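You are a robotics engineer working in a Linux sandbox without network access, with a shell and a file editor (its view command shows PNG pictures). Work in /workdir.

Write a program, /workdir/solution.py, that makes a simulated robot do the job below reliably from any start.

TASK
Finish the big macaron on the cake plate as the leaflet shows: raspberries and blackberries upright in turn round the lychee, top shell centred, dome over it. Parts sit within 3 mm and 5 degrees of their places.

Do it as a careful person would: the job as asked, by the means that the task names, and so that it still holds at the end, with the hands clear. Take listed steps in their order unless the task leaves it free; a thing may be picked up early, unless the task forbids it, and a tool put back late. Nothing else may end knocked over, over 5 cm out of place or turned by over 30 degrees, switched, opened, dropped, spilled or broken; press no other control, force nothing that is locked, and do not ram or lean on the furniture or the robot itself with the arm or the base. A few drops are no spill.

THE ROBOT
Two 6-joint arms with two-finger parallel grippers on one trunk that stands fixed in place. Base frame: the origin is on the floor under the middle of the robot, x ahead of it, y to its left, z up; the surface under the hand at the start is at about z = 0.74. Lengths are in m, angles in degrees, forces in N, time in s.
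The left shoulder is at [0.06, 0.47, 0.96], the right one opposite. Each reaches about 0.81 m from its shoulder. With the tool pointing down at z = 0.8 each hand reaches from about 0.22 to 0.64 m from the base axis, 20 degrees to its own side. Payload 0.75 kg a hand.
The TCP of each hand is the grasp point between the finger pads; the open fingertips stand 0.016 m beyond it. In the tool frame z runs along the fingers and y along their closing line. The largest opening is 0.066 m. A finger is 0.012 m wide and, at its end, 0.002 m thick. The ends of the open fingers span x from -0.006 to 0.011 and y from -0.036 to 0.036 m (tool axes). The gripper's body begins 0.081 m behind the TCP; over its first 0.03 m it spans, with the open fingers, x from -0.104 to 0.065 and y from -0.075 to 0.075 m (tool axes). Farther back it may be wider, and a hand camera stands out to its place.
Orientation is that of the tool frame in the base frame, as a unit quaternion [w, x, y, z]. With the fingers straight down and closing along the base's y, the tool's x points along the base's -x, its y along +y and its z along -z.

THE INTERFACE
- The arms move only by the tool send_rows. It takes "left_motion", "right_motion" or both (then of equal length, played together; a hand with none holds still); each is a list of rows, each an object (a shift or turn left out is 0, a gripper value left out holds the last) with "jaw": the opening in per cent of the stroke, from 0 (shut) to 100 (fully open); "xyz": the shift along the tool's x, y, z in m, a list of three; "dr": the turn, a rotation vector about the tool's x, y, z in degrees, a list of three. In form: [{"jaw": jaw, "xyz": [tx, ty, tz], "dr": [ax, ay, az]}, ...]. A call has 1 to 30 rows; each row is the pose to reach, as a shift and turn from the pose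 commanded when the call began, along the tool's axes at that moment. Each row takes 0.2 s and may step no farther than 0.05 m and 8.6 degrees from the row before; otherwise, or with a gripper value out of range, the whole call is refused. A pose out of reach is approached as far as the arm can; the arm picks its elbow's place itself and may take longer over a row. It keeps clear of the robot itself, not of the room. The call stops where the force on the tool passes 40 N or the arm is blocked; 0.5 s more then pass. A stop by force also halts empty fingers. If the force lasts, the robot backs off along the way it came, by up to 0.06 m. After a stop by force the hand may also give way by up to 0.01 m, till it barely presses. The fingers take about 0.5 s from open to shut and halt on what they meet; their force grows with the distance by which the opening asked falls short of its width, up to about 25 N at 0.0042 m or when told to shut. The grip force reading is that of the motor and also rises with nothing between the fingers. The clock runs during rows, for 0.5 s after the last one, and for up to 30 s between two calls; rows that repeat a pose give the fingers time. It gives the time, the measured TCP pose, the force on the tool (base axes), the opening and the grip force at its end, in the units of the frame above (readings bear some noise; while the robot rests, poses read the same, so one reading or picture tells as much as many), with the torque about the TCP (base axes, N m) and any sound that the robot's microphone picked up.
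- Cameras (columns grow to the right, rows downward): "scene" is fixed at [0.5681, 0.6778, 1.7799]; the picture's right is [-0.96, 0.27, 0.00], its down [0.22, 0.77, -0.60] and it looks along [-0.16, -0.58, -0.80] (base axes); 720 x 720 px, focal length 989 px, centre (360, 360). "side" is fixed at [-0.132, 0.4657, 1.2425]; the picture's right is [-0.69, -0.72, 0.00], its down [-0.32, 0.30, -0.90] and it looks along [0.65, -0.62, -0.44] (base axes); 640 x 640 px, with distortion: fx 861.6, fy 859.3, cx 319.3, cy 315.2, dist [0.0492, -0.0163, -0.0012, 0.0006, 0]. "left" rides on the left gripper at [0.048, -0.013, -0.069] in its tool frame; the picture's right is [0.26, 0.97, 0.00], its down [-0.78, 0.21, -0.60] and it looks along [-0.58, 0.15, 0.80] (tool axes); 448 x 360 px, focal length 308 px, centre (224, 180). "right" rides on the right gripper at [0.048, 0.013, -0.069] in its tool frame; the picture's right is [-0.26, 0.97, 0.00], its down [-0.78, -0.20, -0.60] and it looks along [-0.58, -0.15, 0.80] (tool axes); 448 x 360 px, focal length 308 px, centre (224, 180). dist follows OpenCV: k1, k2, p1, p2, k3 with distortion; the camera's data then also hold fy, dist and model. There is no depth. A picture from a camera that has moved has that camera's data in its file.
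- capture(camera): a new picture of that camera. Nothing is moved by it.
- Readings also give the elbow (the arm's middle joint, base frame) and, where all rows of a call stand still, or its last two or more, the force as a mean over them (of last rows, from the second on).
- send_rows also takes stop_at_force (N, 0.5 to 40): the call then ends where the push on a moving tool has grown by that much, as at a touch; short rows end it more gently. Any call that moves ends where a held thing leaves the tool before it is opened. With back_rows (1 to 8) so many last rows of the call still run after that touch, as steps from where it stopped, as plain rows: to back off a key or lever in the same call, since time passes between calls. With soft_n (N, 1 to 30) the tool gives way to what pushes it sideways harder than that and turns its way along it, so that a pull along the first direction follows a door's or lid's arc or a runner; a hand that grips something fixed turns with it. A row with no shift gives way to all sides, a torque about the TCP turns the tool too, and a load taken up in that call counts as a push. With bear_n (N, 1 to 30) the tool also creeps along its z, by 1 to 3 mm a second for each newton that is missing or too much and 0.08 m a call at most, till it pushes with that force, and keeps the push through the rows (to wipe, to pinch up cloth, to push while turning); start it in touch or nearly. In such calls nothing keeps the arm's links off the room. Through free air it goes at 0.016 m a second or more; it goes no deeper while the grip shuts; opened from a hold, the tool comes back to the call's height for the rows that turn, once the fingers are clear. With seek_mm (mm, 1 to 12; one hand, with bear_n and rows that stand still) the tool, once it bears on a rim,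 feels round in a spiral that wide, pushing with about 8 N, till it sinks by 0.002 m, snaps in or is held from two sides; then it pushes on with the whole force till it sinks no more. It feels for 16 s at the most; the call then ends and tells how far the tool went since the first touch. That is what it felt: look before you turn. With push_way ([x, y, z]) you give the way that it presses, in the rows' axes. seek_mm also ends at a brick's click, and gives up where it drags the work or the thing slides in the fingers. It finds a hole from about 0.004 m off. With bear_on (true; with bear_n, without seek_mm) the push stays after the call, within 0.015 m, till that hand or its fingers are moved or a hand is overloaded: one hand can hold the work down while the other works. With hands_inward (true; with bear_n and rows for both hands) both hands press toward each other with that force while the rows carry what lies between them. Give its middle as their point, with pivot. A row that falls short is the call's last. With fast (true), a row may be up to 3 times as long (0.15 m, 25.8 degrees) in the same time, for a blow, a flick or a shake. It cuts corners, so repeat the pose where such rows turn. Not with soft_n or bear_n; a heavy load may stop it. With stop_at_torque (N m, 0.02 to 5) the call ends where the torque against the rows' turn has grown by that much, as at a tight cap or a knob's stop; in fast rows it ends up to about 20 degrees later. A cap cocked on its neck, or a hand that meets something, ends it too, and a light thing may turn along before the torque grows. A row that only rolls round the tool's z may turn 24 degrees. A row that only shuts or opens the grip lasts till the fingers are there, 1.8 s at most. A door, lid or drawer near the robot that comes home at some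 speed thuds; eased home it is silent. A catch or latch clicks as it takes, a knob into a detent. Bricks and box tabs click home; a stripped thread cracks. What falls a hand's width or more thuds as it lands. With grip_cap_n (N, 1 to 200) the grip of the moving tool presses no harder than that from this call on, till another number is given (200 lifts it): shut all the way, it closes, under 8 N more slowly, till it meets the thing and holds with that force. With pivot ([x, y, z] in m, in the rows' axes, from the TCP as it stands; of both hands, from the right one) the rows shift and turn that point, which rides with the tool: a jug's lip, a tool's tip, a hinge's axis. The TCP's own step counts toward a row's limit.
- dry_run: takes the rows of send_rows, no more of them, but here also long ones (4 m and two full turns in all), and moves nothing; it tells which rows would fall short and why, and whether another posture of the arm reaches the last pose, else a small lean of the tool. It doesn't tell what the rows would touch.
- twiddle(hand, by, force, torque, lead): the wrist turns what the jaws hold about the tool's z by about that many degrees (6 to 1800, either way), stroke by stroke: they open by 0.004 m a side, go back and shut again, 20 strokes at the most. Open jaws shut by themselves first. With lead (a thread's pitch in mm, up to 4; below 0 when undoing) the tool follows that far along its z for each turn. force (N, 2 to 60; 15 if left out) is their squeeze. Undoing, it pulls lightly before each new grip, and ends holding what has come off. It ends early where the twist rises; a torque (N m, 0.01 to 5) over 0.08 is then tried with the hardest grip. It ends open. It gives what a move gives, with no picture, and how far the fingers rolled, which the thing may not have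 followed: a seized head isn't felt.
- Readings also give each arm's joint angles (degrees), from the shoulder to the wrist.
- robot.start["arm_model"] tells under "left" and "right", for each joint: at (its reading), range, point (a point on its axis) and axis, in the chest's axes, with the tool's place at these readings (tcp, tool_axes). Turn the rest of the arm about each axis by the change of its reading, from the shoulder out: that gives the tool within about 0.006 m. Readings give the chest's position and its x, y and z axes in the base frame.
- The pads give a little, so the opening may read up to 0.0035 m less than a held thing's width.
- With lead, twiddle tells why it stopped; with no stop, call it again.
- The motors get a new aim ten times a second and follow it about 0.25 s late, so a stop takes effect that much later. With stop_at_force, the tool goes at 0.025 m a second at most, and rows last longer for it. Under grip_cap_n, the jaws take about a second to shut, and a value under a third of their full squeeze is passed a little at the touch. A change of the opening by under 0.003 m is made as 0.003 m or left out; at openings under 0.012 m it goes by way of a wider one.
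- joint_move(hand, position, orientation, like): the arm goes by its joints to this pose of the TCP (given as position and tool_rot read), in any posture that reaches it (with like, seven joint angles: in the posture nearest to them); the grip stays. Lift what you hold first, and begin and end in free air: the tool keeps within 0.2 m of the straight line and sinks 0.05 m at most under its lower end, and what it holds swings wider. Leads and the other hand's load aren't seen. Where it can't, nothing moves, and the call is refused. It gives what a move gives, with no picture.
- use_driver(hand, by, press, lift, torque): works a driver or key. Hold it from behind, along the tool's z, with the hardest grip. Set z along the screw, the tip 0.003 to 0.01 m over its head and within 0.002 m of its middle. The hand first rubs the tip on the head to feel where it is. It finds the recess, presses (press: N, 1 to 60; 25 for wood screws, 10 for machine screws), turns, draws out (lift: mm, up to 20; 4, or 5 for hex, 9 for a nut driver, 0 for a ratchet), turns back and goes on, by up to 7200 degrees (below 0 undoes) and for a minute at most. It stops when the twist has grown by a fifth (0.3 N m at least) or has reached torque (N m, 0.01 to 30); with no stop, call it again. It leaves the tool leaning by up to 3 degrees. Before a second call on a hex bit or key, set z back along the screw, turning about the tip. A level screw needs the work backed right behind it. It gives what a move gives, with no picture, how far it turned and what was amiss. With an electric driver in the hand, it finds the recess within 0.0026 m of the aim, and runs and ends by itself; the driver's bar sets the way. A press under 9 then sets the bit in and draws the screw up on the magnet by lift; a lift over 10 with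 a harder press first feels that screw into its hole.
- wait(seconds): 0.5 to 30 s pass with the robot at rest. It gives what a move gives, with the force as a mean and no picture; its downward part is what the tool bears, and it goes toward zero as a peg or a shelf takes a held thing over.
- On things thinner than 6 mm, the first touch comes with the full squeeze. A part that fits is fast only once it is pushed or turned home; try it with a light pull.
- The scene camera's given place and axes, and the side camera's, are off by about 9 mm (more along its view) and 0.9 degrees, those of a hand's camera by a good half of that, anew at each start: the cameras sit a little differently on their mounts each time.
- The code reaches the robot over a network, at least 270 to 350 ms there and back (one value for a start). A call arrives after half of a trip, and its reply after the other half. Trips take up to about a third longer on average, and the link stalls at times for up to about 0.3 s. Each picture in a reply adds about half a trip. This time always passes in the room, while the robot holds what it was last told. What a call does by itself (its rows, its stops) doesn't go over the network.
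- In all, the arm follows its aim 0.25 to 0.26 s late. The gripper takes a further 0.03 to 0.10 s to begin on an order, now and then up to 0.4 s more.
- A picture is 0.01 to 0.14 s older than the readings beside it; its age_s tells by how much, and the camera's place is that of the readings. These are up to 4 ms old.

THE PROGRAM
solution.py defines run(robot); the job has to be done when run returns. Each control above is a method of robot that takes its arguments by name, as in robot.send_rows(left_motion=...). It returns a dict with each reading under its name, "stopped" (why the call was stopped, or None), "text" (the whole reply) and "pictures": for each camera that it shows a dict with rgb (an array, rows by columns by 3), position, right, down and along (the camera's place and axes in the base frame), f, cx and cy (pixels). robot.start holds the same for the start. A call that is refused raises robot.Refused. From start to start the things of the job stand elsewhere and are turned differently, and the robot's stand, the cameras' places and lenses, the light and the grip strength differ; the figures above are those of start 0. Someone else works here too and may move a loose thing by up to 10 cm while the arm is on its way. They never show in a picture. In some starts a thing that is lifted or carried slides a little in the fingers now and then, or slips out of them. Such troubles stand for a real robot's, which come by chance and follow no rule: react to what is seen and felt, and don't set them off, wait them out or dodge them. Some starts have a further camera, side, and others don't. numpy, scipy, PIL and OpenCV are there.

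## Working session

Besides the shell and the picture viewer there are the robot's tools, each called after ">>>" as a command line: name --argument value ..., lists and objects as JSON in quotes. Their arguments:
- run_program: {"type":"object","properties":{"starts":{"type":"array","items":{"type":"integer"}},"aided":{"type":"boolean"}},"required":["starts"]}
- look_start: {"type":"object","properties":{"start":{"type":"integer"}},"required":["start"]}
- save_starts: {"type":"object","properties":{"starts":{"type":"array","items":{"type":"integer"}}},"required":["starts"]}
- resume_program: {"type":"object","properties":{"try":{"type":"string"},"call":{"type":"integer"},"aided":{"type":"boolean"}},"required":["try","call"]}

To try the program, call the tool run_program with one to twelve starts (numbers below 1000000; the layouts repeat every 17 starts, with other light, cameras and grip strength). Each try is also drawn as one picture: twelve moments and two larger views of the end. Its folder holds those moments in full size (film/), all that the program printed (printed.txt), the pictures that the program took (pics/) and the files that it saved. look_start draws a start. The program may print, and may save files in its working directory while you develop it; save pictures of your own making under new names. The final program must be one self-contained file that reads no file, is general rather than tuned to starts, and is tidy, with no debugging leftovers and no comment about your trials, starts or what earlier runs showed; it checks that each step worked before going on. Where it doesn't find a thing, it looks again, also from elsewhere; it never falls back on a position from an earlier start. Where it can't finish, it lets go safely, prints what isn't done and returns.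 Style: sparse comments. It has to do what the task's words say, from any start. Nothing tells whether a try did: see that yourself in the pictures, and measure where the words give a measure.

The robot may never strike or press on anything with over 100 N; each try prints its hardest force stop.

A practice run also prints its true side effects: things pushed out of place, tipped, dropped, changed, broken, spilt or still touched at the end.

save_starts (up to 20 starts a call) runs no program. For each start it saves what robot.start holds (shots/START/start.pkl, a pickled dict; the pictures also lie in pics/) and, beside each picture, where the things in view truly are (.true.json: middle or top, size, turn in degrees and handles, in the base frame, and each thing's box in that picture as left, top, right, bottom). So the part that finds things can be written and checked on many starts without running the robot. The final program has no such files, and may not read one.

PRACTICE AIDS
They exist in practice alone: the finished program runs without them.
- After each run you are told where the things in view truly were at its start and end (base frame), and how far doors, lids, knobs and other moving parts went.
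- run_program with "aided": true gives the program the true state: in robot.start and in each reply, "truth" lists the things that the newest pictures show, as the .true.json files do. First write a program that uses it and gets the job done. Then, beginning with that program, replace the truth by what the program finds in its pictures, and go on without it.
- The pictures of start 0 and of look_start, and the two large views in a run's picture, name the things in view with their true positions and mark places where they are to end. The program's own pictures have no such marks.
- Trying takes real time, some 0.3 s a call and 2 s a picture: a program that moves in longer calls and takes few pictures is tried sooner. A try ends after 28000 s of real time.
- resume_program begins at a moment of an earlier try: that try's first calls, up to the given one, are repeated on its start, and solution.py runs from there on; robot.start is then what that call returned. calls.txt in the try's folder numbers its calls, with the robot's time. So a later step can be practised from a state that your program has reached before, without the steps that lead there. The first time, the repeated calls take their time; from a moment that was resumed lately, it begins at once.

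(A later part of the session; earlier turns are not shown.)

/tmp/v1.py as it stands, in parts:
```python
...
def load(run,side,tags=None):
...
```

View /tmp/a.png

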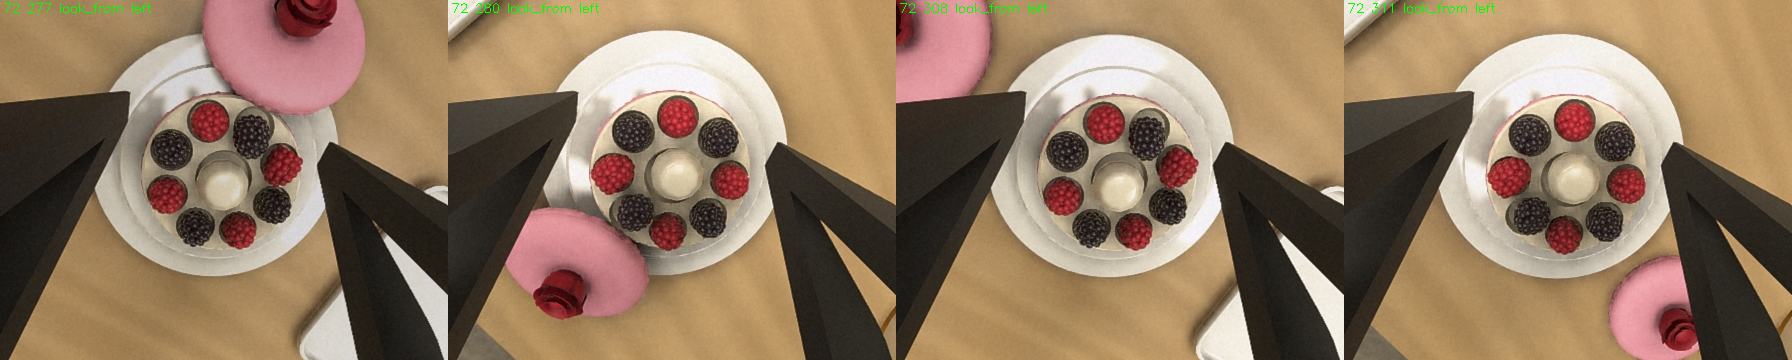

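```bash
cd /workdir; awk -F'[][ ]' '$2>=88 && $2<=111' runs/021_start73/dbg.txt | grep -E "plan|closed|outline" | cut -c1-150; python3 - <<'E'
import pickle,numpy as np
np.set_printoptions(precision=2,suppress=True,linewidth=200)
L=pickle.load(open('runs/021_start73/log.pkl','rb'))
for m in L['moves']:
    if 90<=m['n']<=111: print(m['n'],m['side'],'miss',m['miss']*1e3,'q0',np.degrees(m['q0']),'goal-q',np.degrees(m['goals'][-1]-m['q']),np.degrees(m['drag'][:,1:3]).ravel())
for i in range(90,111):
    n,kw,r=L['log'][i]; s='left' if 'left_motion' in kw else 'right'
    if n=='send_rows': print(i+1,len(kw[s+'_motion']),r[s+'_position'],r[s+'_contact_force'],r[s+'_grip_width'],r[s+'_joint angles'])
E
```

```text
[96 240s]  outline raspberry [ 0.3915  0.8656 -0.3097] -0.4733 0.7083 0.7353 0.9189
[96 240s]  closed 0.018 [-0.5187 -1.0832 -4.5711] 0.0138
[98 242s]  outline raspberry [-0.7914 -0.8134  0.1335] 0.2168 1 0.9792 0.9823
[104 252s]  outline raspberry [ 0.582   1.0285 -0.0973] -0.1514 0.6875 0.7273 0.9423
[104 252s]  closed 0.0177 [-1.4034 -2.2737 -3.2628] 0.0138
[106 255s]  outline raspberry [-0.4111 -0.5843  0.2827] 0.4398 1 0.9583 0.952
[110 262s]  outline raspberry [ 0.2938  0.6311 -0.344 ] -0.5264 0.7083 0.7353 0.9337
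[110 262s]  closed 0.0177 [-0.9492 -1.6279 -4.3581] 0.0138
90 right miss [-0.8  -1.22 -4.14] q0 [56.65 66.63 36.24 -0.02 60.36 -0.27] goal-q [ 0.02  0.04  0.68 -0.06 -0.52  0.01] [ 0.04 -0.4   0.37 -0.46]
91 right miss [ 0.03 -0.39 -3.01] q0 [56.63 66.58 35.56  0.06 60.5  -0.27] goal-q [ 0.02  0.32 -0.09 -0.15 -0.11 -0.03] [ 0.04 -0.4   0.37 -0.46]
92 right miss [0.74 0.53 2.25] q0 [56.6  66.57 35.67  0.24 60.68 -0.31] goal-q [-0.02 -0.12 -0.15 -0.04  0.08  0.15] [ 0.04 -0.4   0.45 -0.48]
93 right miss [-1.01 -2.79 -8.25] q0 [56.64 67.02 35.74  0.13 60.49 -0.49] goal-q [-0.01  0.33  0.83 -0.2  -0.55  0.15] [ 0.04 -0.44  0.42 -0.48]
94 right miss [ 0.37 -0.59  1.43] q0 [56.63 66.57 34.76  0.29 61.12 -0.49] goal-q [-0.01 -0.62  1.02 -0.18 -0.65  0.09] [ 0.13 -0.29  0.42 -0.48]
99 right miss [-0.17 -1.37 -0.79] q0 [56.57 67.26 34.72  0.25 61.09 -0.39] goal-q [ 0.03 -0.04  0.18 -0.31  0.18  0.21] [ 0.13 -0.29  0.27 -0.33]
100 right miss [-0.38 -0.95 -4.18] q0 [56.54 67.3  34.54  0.39 61.19 -0.61] goal-q [-0.02  0.08  0.64  0.01 -0.62 -0.1 ] [ 0.13 -0.29  0.27 -0.33]
101 right miss [-0.02  0.38  2.55] q0 [56.56 67.22 33.9   0.17 62.17 -0.51] goal-q [-0.02  0.09 -0.72  0.15  0.79 -0.02] [ 0.13 -0.29  0.27 -0.33]
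102 right miss [-0.12  0.26 -1.3 ] q0 [56.58 66.74 36.46 -0.04 59.68 -0.38] goal-q [ 0.01  0.01  0.25  0.06 -0.4   0.14] [ 0.15 -0.29  0.27 -0.48]
107 right miss [-0.45 -0.16 -1.89] q0 [56.54 66.76 36.35  0.32 60.11 -0.51] goal-q [ 0.07  0.31 -0.31 -0.17  0.21  0.19] [ 0.15 -0.22  0.27 -0.48]
108 right miss [ 0.4  -0.03  1.43] q0 [56.56 66.71 35.63  0.26 60.49 -0.51] goal-q [-0.08  0.08 -0.46  0.18  0.48 -0.24] [ 0.15 -0.3   0.35 -0.48]
91 5 [0.4146, 0.0855, 0.772] [-1.6, -3.4, -0.2] 0.036 [58.0, 66.6, 0.0, 35.8, -2.1, 57.9, -0.6]
92 5 [0.4139, 0.0846, 0.7667] [3.6, 4.2, -0.4] 0.036 [58.0, 67.0, 0.0, 36.0, -2.0, 57.8, -0.8]
93 5 [0.4156, 0.0879, 0.7773] [-1.0, -2.5, 0.1] 0.036 [58.0, 66.6, 0.0, 34.9, -2.0, 58.4, -0.8]
94 5 [0.4143, 0.0857, 0.7675] [-1.1, -2.5, -1.2] 0.036 [58.0, 67.5, 0.0, 34.8, -2.0, 58.5, -0.8]
95 2 [0.4153, 0.0845, 0.7644] [3.4, 5.4, 0.2] 0.018 [57.9, 67.4, 0.0, 35.5, -2.2, 57.8, -0.8]
97 2 [0.4152, 0.0858, 0.7696] [-1.4, -3.0, -0.2] 0.036 [57.9, 67.3, 0.0, 34.8, -1.9, 58.4, -0.8]
99 4 [0.4153, 0.0861, 0.7701] [1.9, 2.0, -0.7] 0.036 [57.9, 67.3, 0.0, 34.7, -1.9, 58.5, -0.9]
100 4 [0.4156, 0.0857, 0.7739] [0.2, 1.8, 0.2] 0.036 [57.9, 67.2, 0.0, 34.1, -2.0, 59.5, -0.9]
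101 5 [0.415, 0.0843, 0.7663] [3.4, 4.1, -1.8] 0.036 [57.9, 66.8, 0.0, 36.6, -2.3, 57.0, -0.8]
102 5 [0.4152, 0.0844, 0.7701] [-1.8, -3.3, -0.5] 0.036 [57.9, 66.8, 0.0, 35.7, -2.2, 58.2, -0.8]
103 2 [0.4138, 0.0838, 0.7657] [0.8, 1.8, -1.1] 0.0177 [57.9, 66.9, 0.0, 36.5, -2.0, 57.5, -0.9]
105 2 [0.414, 0.0838, 0.7663] [0.2, 1.0, -1.3] 0.0357 [57.9, 66.8, 0.0, 36.5, -2.0, 57.4, -0.9]
107 5 [0.4151, 0.0856, 0.7709] [-1.9, -3.3, -0.3] 0.0357 [57.9, 66.7, 0.0, 35.8, -2.0, 57.8, -0.8]
108 5 [0.4142, 0.0855, 0.7676] [2.9, 3.2, -1.4] 0.0357 [58.1, 67.0, 0.0, 35.9, -2.3, 57.6, -0.5]
109 2 [0.4131, 0.085, 0.7646] [3.2, 5.1, 1.1] 0.0177 [58.1, 66.9, 0.0, 36.5, -2.2, 57.0, -0.5]
111 2 [0.4135, 0.0847, 0.7681] [-1.6, -2.1, -0.4] 0.0357 [58.1, 66.8, 0.0, 36.0, -2.3, 57.8, -0.5]
```

```bash
cd /workdir; ls; wc -l src/*.py; cat mk.sh; ls dev
```

```text
__pycache__
dev
mk.sh
pics
runs
shots
solution.py
src
start0
  131 src/a_kin.py
  120 src/b_things.py
  203 src/c_vision.py
  124 src/c_x_berry.py
  312 src/d_arm.py
  272 src/e_table.py
  197 src/f_plan.py
  472 src/g_job.py
 1831 total
#!/bin/bash
cd /workdir
if [ $# -eq 0 ]; then cat src/[a-z]_*.py | grep -v '^ *dbg(' > solution.py; else cat src/[a-z]_*.py "$@" > solution.py; fi
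python3 -m py_compile solution.py
berrydata.py
closed.py
creep.py
creep2.py
ctl0.py
dbg.py
e1.py
e2.py
edit.py
ev.py
explib.py
kin.py
lean.py
lean2.py
mount.py
moved.py
multi.py
near.py
off.py
p1.py
p10.py
p11.py
p12.py
p2.py
p3.py
p4.py
p5.py
p6.py
p7.py
p8.py
p9.py
push.py
rel.py
relstat.py
s1.py
sheet.py
show.py
snap.py
vis0.py
x1.py
x2.py
x3.py
x4.py
x5.py
x6.py
```

```bash
cd /workdir; cat src/g_job.py
```

```text
SURVEY_BEARINGS = {"left": (28, 45, 62), "right": (62, 45, 26, 5)}
# The sweeps of a search: shift of the bearings, reach, height and tilt of the hands.
SWEEPS = ((0, 0.3, 1.0, -3), (8, 0.3, 0.98, -24), (-6, 0.36, 0.97, 6))
# How far from its seat (mm) and from upright (degrees) a part may be seen before it is placed again.
PLAY = {RASPBERRY: (4.0, 8), BLACKBERRY: (4.0, 8), LYCHEE: (3.2, 5), SHELL: (2.0, 3.5), DOME: (2.2, 5)}
MOST_MOVES, MOST_TROUBLES = 60, 6


class Job:
    """Builds the macaron part by part, and maps the table afresh whenever a step goes wrong."""

    def __init__(self, robot):
        self.arms = [Arm(robot, side) for side in ("left", "right")]
        self.table = Table()
        self.courses, self.failures = [], []
        self.leg = self.attempt = None
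        self.rejections = [0] * len(SEATS)

    def planner(self):
        return Planner(self.table, self.arms, self.failures)

    def nearest(self, p):
        return sorted(self.arms, key=lambda arm: gap(arm.chain.shoulder, p))

    def station(self, arm, inward, reach=0.3, z=1.0, tilt=-3):
        yaw = -inward * arm.mirror[1]
        return arm.solve(at(arm.chain.shoulder + turn(UP * rad(yaw))[:, 0] * reach, z), facing(yaw, tilt))

    def go(self, arm, goal, width=None):
        path = self.planner().route(arm, goal, max(arm.width, width or 0))
        if path:
            arm.follow(path, width=width)

    def park(self, arm):
        if not arm.parked:
            self.go(arm, self.station(arm, 5, 0.27, tilt=0))
            arm.parked = True

    def travel(self, arm, goal, width=None):
        """Moves an arm through free air, after the other one has made way."""
        for other in self.arms:
            if other is not arm:
                self.park(other)
        arm.parked = False
        self.go(arm, goal, width)

    def sweep(self, shift, reach, z, tilt):
        """Pictures of the whole table from both hands."""
        views = []
        for arm in self.arms:
            for inward in SURVEY_BEARINGS[arm.side]:
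                self.travel(arm, self.station(arm, inward + shift, reach, z, tilt), STROKE)
                views.append(arm.look())
        return views

    def look_from(self, target, options):
        arm, q = self.planner().viewpoint(target, options)
        if arm is None:
            return []
        self.travel(arm, q, STROKE)
        return [arm.look()]

    def look_at(self, arm, thing, aside=0, tilt=0, distance=0.22):
        """A picture of a thing, as nearly from that side as the arm's reach allows."""
        return self.look_from(thing.p + UP * max(0.02, thing.kind.middle), [
            (arm, aside * share, tilt + more, distance + farther)
            for farther, more, share in itertools.product((0, 0.04, 0.08, 0.14), (0, 8, 16, 24), (1, 0.5))])

    def look_down(self, aside):
        """A picture of the plate, as nearly from straight above as a hand can get."""
        plate, riders = self.table.plate, self.table.riders()
        covered = any(part.kind is DOME for part in riders)
        target, distance = plate.p + UP * (0.06 if covered else 0.035), 0.24 if covered else 0.17
        turns = (0, 50, -50) if covered else (0, 50, -50, 100, -100, 140, -140)
        return self.look_from(target, [
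            (arm, aside + more, tilt, distance + farther) for tilt, farther, more, arm
            in itertools.product((-22, -13, 0, 12, 24), (0, 0.04), turns, self.nearest(plate.p))])

    def read(self, views):
        self.table.read([view.arm.place_camera(view) for view in views])
        dbg('map', [(t.kind.name[:4], (t.p * 1e3).round().astype(int).tolist()) for t in self.table.things() + [self.table.dish] if t])

    def note_landmarks(self, view):
        for kind in BERRIES:
            for match in view.find(kind, self.table.dish.p, 0.13, DISH_FLOOR, rise=0.01):
                if match.merit() > 0.6 and match.seen > 0.9:
                    view.arm.note(view, kind, match.p, UP * kind.middle, DISH_FLOOR + kind.middle, 0.025)
        for rough in view.find(PLATE, self.table.plate.p, 0.12, TABLE, rise=0.01, most=2)[:1]:
            scratch = Table()
            scratch.plate = Thing(PLATE, rough.p, rough.R)
            match = scratch.fit_plate(view, search=True, rise=0.003, lean=3)
            dbg('  plate', match.p, match.seen, match.support, np.degrees(turn_of(match.R)))
            if match.seen > 0.7 and match.support > 0.7:
                for point in ring(8) * 0.06 + UP * 0.025:
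                    view.arm.note(view, PLATE, match.p, match.R @ point, TABLE + 0.025, 0.015)

    def calibrate(self, arm):
        """Looks at the dish and the plate from several sides to find the errors of the arm's readings."""
        near, far = sorted((self.table.dish, self.table.plate), key=lambda thing: gap(thing.p, arm.chain.shoulder))
        views = []
        for thing, aside, tilt, distance in ((near, 0, 5, 0.3), (near, 35, 0, 0.24), (near, -35, 0, 0.24),
                                             (near, 0, 22, 0.22), (near, 0, 0, 0.19), (far, 0, 10, 0.25)):
            for view in self.look_at(arm, thing, aside, tilt, distance):
                views.append(view)
                self.note_landmarks(view)
                if arm.sightings:
                    arm.calibrate_joints()
                    dbg('cal', arm.side, len(arm.sightings), len(arm.landmarks), np.degrees(arm.joint_error), arm.lift * 1e3)
        if len({sighting[1] for sighting in arm.sightings}) < 3:
            raise Trouble(f"the {arm.side} camera saw too little to be calibrated")
        return views

    def align_arms(self, views):
        """Sets the two shoulder joints' zeros so that both hands see the large things in one place."""
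        views, pairs = [view.arm.place_camera(view) for view in views], []
        for kind in (PLATE, DISH, SHELL):
            seen = [self.table.candidates([view for view in views if view.arm is arm], kind) for arm in self.arms]
            if all(seen) and gap(seen[0][0].p, seen[1][0].p) < 0.07:
                pairs.append([things[0].p for things in seen])

        def misses(x):
            turned = [[p + np.cross(arm.chain.axes[0], p - arm.chain.shoulder) * rad(change)
                       for arm, p, change in zip(self.arms, pair, x)] for pair in pairs]
            return np.concatenate([x / 2] + [(left - right)[:2] / 0.004 for left, right in turned])

        for arm, change in zip(self.arms, least_squares(misses, np.zeros(2), loss="soft_l1").x):
            arm.joint_error[0] += rad(change)
        dbg('align', misses(np.zeros(2))[2:] * 4, [np.degrees(arm.joint_error[0]) for arm in self.arms], misses(np.degrees([arm.joint_error[0] for arm in self.arms]))[2:] * 4)

    def prepare(self):
        """Finds the things, calibrates both arms on them and lays down the order of the work."""
        table = self.table
        for arm in self.arms[::-1]:
            arm.swing(self.station(arm, 5, 0.27, tilt=0))
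            arm.parked = True
        views = self.sweep(*SWEEPS[0])
        for arm in self.arms:
            own = [view for view in views if view.arm is arm]
            for inward in (30, 45, 15):
                self.travel(arm, self.station(arm, inward, tilt=-20), 0.036)
                if arm.calibrate_mount(own[-2:] + [arm.look()]):
                    break
            else:
                raise Trouble(f"the {arm.side} camera doesn't see its fingers")
        self.read(views)
        for sweep in SWEEPS[1:]:
            if not (table.plate and table.dish):
                views += self.sweep(*sweep)
                self.read(views)
        if not (table.plate and table.dish):
            raise Trouble("the cake plate or the fruit dish can't be found")
        for arm in self.arms[::-1]:
            views += self.calibrate(arm)
        self.align_arms(views)
        self.read(views)
        self.review()
        outward = bearing(table.plate.p - self.nearest(table.plate.p)[0].chain.shoulder)
        first = int(abs(wrap(bearing(table.plate.R[:, 0]) - outward, 90)) > 22.5)
        self.courses = [(RASPBERRY, range(first, 8, 2)), (BLACKBERRY, range(1 - first, 8, 2)),
                        (LYCHEE, [CENTRE]), (SHELL, [TOP]), (DOME, [COVER])]

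    def review(self):
        """Maps the table afresh, and looks again from elsewhere while a part is missing."""
        table, views = self.table, []
        for sweep, aside in zip(SWEEPS, (0, 35, -35)):
            views += self.sweep(*sweep)
            self.read(views)
            if any(part.kind in FRUIT for part in table.loose) or table.lacking():
                views += self.look_at(self.nearest(table.dish.p)[0], table.dish, aside, -8)
                self.read(views)
            if DOME not in table.lacking() and self.inspect() and not table.lacking():
                return
        table.vanished.clear()
        raise Trouble("not found: " + (", ".join(kind.name for kind in table.lacking()) or PLATE.name))

    def sits(self, view, k):
        """Whether the view shows the part of seat k upright and in its place."""
        part = self.table.seated[k]
        seen = self.table.sight(view, part, 0.008)
        if seen is None:
            return False
        part.p, part.R = seen.p, seen.R if part.kind in BERRIES else part.R
        offset, lean = PLAY[part.kind]
        offset = max(offset, min(3.0, offset + 0.3 * self.rejections[k]))
        dbg('  sits', k, part.kind.name, gap(part.p, self.table.seat(k)) * 1e3, seen.lean())
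        return gap(part.p, self.table.seat(k)) < offset * MM and seen.lean() < lean

    def inspect(self):
        """Checks the plate from above; parts that don't sit right count as loose again. False if it isn't seen."""
        table = self.table
        if any(part.kind is DOME for part in table.stray_lids()):
            return True
        for kind, seats in self.undone()[:1]:
            for k, part in itertools.product(seats, table.loose[:]):
                if part.kind is kind and k not in table.seated and gap(part.p, table.seat(k)) < 0.004:
                    table.loose.remove(part)
                    table.seated[k] = part
        widest = max([LYCHEE.radius] + [part.kind.radius for part in table.riders()])
        doubtful = [k for k, part in table.seated.items() if widest in (LYCHEE.radius, part.kind.radius)]
        views = []
        for aside in (0, 30, -30):
            for view in self.look_down(aside):
                if table.track_plate(view, search=True):
                    views.append(view)
                    doubtful = [k for k in doubtful if not self.sits(view, k)]
            if views and not doubtful:
                break
        if not views:
            return False
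        for k in doubtful:
            table.loose.append(table.seated.pop(k))
            self.rejections[k] += 1
            dbg('TROUBLE unseated', k)
        for part in [part for part in table.loose if table.on_plate(part.p)]:
            part.p = at(part.p, table.floor(part.kind, part.p)) if part.kind in FRUIT else part.p
            seen = next(filter(None, (table.sight(view, part, 0.008) for view in views[::-1])), None)
            if seen:
                part.p, part.R = seen.p, seen.R
            else:
                table.loose.remove(part)
        for view in views[::-1]:
            table.find_strays(view)
        dbg('TRUTH', truth_report())
        return True

    def study(self, dome):
        """Measures from several sides how the dome leans where it has come down on the plate."""
        table, arm = self.table, self.nearest(dome.p)[0]
        views = [view for aside in (0, 50, -50) for view in self.look_at(arm, dome, aside, -10, 0.16)]
        fits = [view.fit(DOME.outlines, pose.base(), pose.R, 0.004, 0.006, 6, others=[v for v in views if v is not view])
                for view in views for rough in filter(None, [table.fit_lid(view, DOME, dome.p, 0.04)])
                for pose in table.leanings(view, DOME, rough.thing(DOME).p)]
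        match = max(fits, key=Match.merit, default=None)
        if not (match and match.good()):
            table.vanished.append(dome)
            raise Trouble("the dome isn't where it was")
        dome.p, dome.R = match.thing(DOME).p, match.R
        dbg('study', dome.p, dome.lean(), match.seen, match.support, TAP.truth and [(t['centre'], t['tilt']) for t in TAP.truth if t['name'] == 'cake dome'])

    def locate(self, view, thing, half=0.0, reach=0.004):
        """Puts a part's place on the map right from a close view; False if it isn't seen there."""
        if self.table.on_plate(thing.p):
            self.table.track_plate(view, drift=0.003)
        seen = self.table.sight(view, thing, half, reach)
        if seen:
            thing.p, thing.R = seen.p, seen.R
            return True
        return thing.kind in BERRIES and self.table.on_cream(thing.p) and view.coloured(thing.kind, thing.p) > 0.8

    def grasp(self, leg, R, base):
        """Closes the jaws on the part; the view of it in the fingers if it is held well, else they open again."""
        arm, thing, grip = leg.arm, leg.thing, leg.thing.kind.grip
        if not self.locate(arm.look(), thing):
            raise Trouble(f"the {thing.kind.name} isn't between the fingers")
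        rise = self.table.headroom(thing.kind, thing.p)
        arm.bring(base, thing.anchor() + UP * (rise + 0.3 * MM if rise else -0.3 * MM), R, 1.0 * MM, 1.2 * MM)
        arm.set_jaws(0, grip.force)
        view, across = arm.look(), arm.pose()[1][:, 1]
        thing.p = thing.p + across * (across @ (arm.where(base) - thing.anchor()))
        if not self.locate(view, thing, reach=0.0013):
            self.locate(view, thing)
        miss = arm.where(base) - thing.anchor() - UP * rise
        dbg(' closed', arm.width, miss * 1e3, thing.lean())
        if abs(arm.width - grip.width) < 0.005 and norm(miss) < 0.2 * grip.width:
            return view
        arm.set_jaws(grip.width + leg.pick.spare)
        return None

    def pick(self, leg):
        """Takes the part and lifts it; None if it turns out to lean otherwise than was planned for."""
        arm, thing, kind, table = leg.arm, leg.thing, leg.thing.kind, self.table
        R, base = facing(leg.pick.yaw, leg.pick.tilt), kind.grip.base(leg.pick.tilt)
        axis, self.attempt = thing.axis(), Attempt(arm, thing.p, leg.pick)
        hover = thing.anchor() + watch_offset(R, HOVER)
        self.travel(arm, arm.solve(hover - R @ base, R), kind.grip.width + leg.pick.spare)
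        if not self.locate(arm.look(), thing, 0.015):
            table.vanished.append(thing)
            raise Trouble(f"the {kind.name} isn't where it was")
        if angle(thing.R[:, 2], axis) > LEANING + 2:
            return None
        low = thing.anchor() + UP * (table.headroom(kind, thing.p) + 0.002)
        arm.follow(arm.line(base, R, thing.anchor() + UP * HOVER, low), 0.6)
        view = next(filter(None, (self.grasp(leg, R, base) for _ in range(3))), None)
        if view is None:
            raise Trouble(f"the {kind.name} wasn't caught")
        arm.hold(thing)
        table.loose.remove(thing)
        arm.follow(arm.line(arm.load.centre, R, thing.centre(), thing.centre() + UP * table.lift(thing))[1:], 0.6)
        return view

    def check_load(self, arm, view, clear):
        """Measures the part in the fingers; against a cluttered ground only whether it has slid down in them."""
        held = arm.carried()
        kind = held.kind
        if arm.width < kind.grip.width - 0.006:
            raise Trouble(f"the {kind.name} has slipped out")
        sideways = 0.0006 if clear else 0.0002
        match = max((view.fit(kind.outlines, held.base() - UP * slide, held.R, 0.002, 0.003, drift=sideways)
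                     for slide in (0, 0.003, 0.006)), key=lambda match: match.merit() - 15 * norm(match.p - held.base()))
        dbg(' in hand', (match.p - held.base()) * 1e3, match.seen, match.support, arm.width)
        if match.good(0.3) and (clear or match.p[2] < held.base()[2] - 1.5 * MM):
            arm.hold(match.thing(kind))

    def aim(self, leg, first):
        """Looks at the load and at its goal, and tells where that is."""
        arm, goal = leg.arm, leg.goal
        view = arm.look()
        self.check_load(arm, view, first and leg.thing.kind is not LYCHEE)
        if goal.seat is not None:
            tracked = self.table.track_plate(view, arm.carried(), drift=0.02 if first else 0.001)
            if first and not tracked:
                tracked = self.table.track_plate(view, arm.carried(), search=True)
            if tracked is False or first and not tracked:
                raise Trouble("the plate isn't where it was")
            return self.table.seat(goal.seat)
        view = view.without([arm.carried()])
        if first and any(gap(match.p, goal.p) < 0.022 for kind in FRUIT for match in view.find(kind, goal.p, 0.03, goal.p[2])):
            raise Trouble("the resting place is taken")
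        return goal.p

    def put(self, leg, view=None):
        """Sets the part in the hand down at its goal, and draws the hand back to where it sees it."""
        arm, goal, kind, table = leg.arm, leg.goal, leg.thing.kind, self.table
        R, grip = facing(leg.put.yaw, leg.put.tilt), kind.grip
        self.attempt = Attempt(arm, goal.p, leg.put)

        def foot():
            return arm.load.centre - R.T @ UP * kind.middle

        def overhang():
            """How far the lowest point of a leaning part lies under its foot."""
            held = Thing(kind, np.zeros(3), R @ arm.load.R)
            if kind in BERRIES:
                return max(0.0, -held.points()[:, 2].min())
            return -held.hull()[:, 2].min() if held.lean() > 5 else 0.0

        q = self.planner().lookout(leg, view) if goal.seat == TOP else None
        self.travel(arm, arm.solve(goal.p + watch_offset(R, grip.hover) - R @ foot(), R) if q is None else q)
        target = self.aim(leg, True)
        way = arm.line(foot(), R, target + UP * grip.hover, target + UP * (0.009 + overhang()))
        arm.follow((way[:1] if q is None else self.planner().route(arm, way[0], arm.width)) + way[1:], 0.6)
        target = self.aim(leg, False)
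        tips = (hand_points(arm.width) - foot()) @ R[2]
        drop = max(grip.drop + overhang(), table.lowest(target) - tips.min())
        arm.bring(foot(), target + UP * drop, R, 0.7 * MM, 1.3 * MM)
        point = foot()
        thing = Thing(kind, at(arm.where(point), target[2]), R @ arm.load.R if kind in BERRIES else np.eye(3))
        dbg(' down', (arm.where(point) - target) * 1e3, drop * 1e3, RELEASE(arm, point, target))
        arm.set_jaws(arm.width + grip.release)
        arm.load = None
        if goal.seat is None:
            table.loose.append(thing)
        else:
            table.seated[goal.seat] = thing
        arm.follow(arm.line(point, R, target + UP * drop, target + UP * HOVER)[1:]
                   + [arm.solve(target + watch_offset(R, HOVER) - R @ point, R)], 0.6)
        return thing

    def choose(self, kind, seats):
        """The next leg towards filling the seats; what lies in the way on the plate is set aside first."""
        table, planner = self.table, self.planner()
        parts = [] if table.stray_lids() else [part for part in table.loose if part.kind is kind]
        leg = planner.next_leg(parts, [Goal(table.seat(k), k) for k in seats])
        for part in sorted(table.loose, key=lambda part: -part.kind.height):
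            if leg.arm is None and table.at_plate(part):
                leg = (planner.righting_leg(part) if part.kind in BERRIES and part.lean() > LYING
                       else planner.leg(part, part, planner.resting_places(part)[:20]))
        if leg.arm is None:
            raise Trouble(f"no {kind.name} can be brought to the plate")
        dbg('plan', leg.cost, leg.arm.side, leg.thing.kind.name, leg.thing.p, round(leg.thing.lean()), 'pick', np.round(leg.pick, 3), 'put', np.round(leg.put, 3), 'seat', leg.goal.seat, leg.goal.p)
        return leg

    def serve(self, kind, seats):
        """Moves one part towards the free seats and checks how it has come to rest."""
        table = self.table
        for dome in [part for part in table.stray_lids() if part.kind is DOME]:
            self.study(dome)
        self.leg = leg = self.choose(kind, [k for k in seats if k not in table.seated])
        view = self.pick(leg)
        if view is None:
            return
        part = self.put(leg, view)
        if leg.goal.seat is None:
            if not self.locate(leg.arm.look(), part, 0.015):
                raise Trouble(f"the {part.kind.name} isn't where it was put")
            if not table.at_plate(leg.thing):
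                return
        elif any(k not in table.seated for k in seats):
            view = leg.arm.look()
            if table.track_plate(view) and self.sits(view, leg.goal.seat):
                return
        if not self.inspect() or table.lacking():
            raise Trouble("not all parts are to be seen on the plate")
        if leg.goal.seat is not None and leg.goal.seat not in table.seated:
            self.failures.append(self.attempt)

    def withdraw(self):
        """Lifts the hands clear after a failed step, and sets down what they still hold."""
        for arm in self.arms:
            if arm.parked:
                continue
            if arm.load is None and arm.width < BERRY_GRIP.width + 0.003:
                arm.set_jaws(BERRY_GRIP.width + BERRY_GRIP.release)
            z = arm.pose()[0][2]
            top = 0.96 if arm.load and arm.load.kind is DOME else 0.87
            arm.follow([arm.raised(arm.q, height) for height in np.arange(z, max(top, z + 0.02), 0.03) + 0.03], 0.6)
            arm.swing(arm.q)
            if arm.load and arm.width < arm.load.kind.grip.width - 0.006:
                arm.load = None
            if arm.load:
                self.put(self.planner().way_back(self.leg))

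    def let_go(self, arm):
        """The last resort: lowers the part in the hand onto whatever is under it."""
        if arm.load is None:
            return
        for _ in range(20):
            (p, R), room = arm.pose(), self.planner().clearance(arm, arm.q, arm.width)
            if room < MM:
                break
            arm.follow([arm.solve(p - UP * min(0.03, room + MM), R)], 0.5)
        arm.set_jaws(arm.width + arm.load.kind.grip.release)
        arm.load = None
        arm.follow([arm.raised(arm.q, arm.pose()[0][2] + 0.04)], 0.6)

    def undone(self):
        return [(kind, seats) for kind, seats in self.courses if any(k not in self.table.seated for k in seats)]

    def work(self):
        """Goes on till the job is done, or till several steps in a row have failed with no part gained."""
        trouble, troubles, record = None, 0, 0
        for _ in range(MOST_MOVES):
            self.attempt = None
            try:
                if trouble:
                    self.withdraw()
                if not self.courses:
                    self.prepare()
                elif trouble:
                    self.review()
                trouble = None
                if not self.undone():
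                    break
                self.serve(*self.undone()[0])
            except Trouble as error:
                dbg('TROUBLE', error)
                trouble, troubles = str(error), troubles + 1
                self.failures += [self.attempt] if self.attempt else []
                if troubles >= MOST_TROUBLES:
                    break
            if len(self.table.seated) > record:
                record, troubles = len(self.table.seated), 0
        self.finish(trouble)

    def finish(self, trouble):
        """Leaves the hands empty and clear, and tells what isn't done."""
        steps = [self.withdraw] if trouble else []
        steps += [functools.partial(self.let_go, arm) for arm in self.arms]
        for step in steps + [functools.partial(self.park, arm) for arm in self.arms]:
            try:
                step()
            except Trouble as more:
                print(f"While clearing the hands: {more}.")
        left = [kind.name for kind, _ in self.undone()] if self.courses else ["everything"]
        if left or trouble:
            print(f"Not done: {', '.join(left) or 'the last check'}" + (f" ({trouble})." if trouble else "."))
        else:
            print("The macaron is finished and under its dome.")


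def run(robot):
    Job(robot).work()
```

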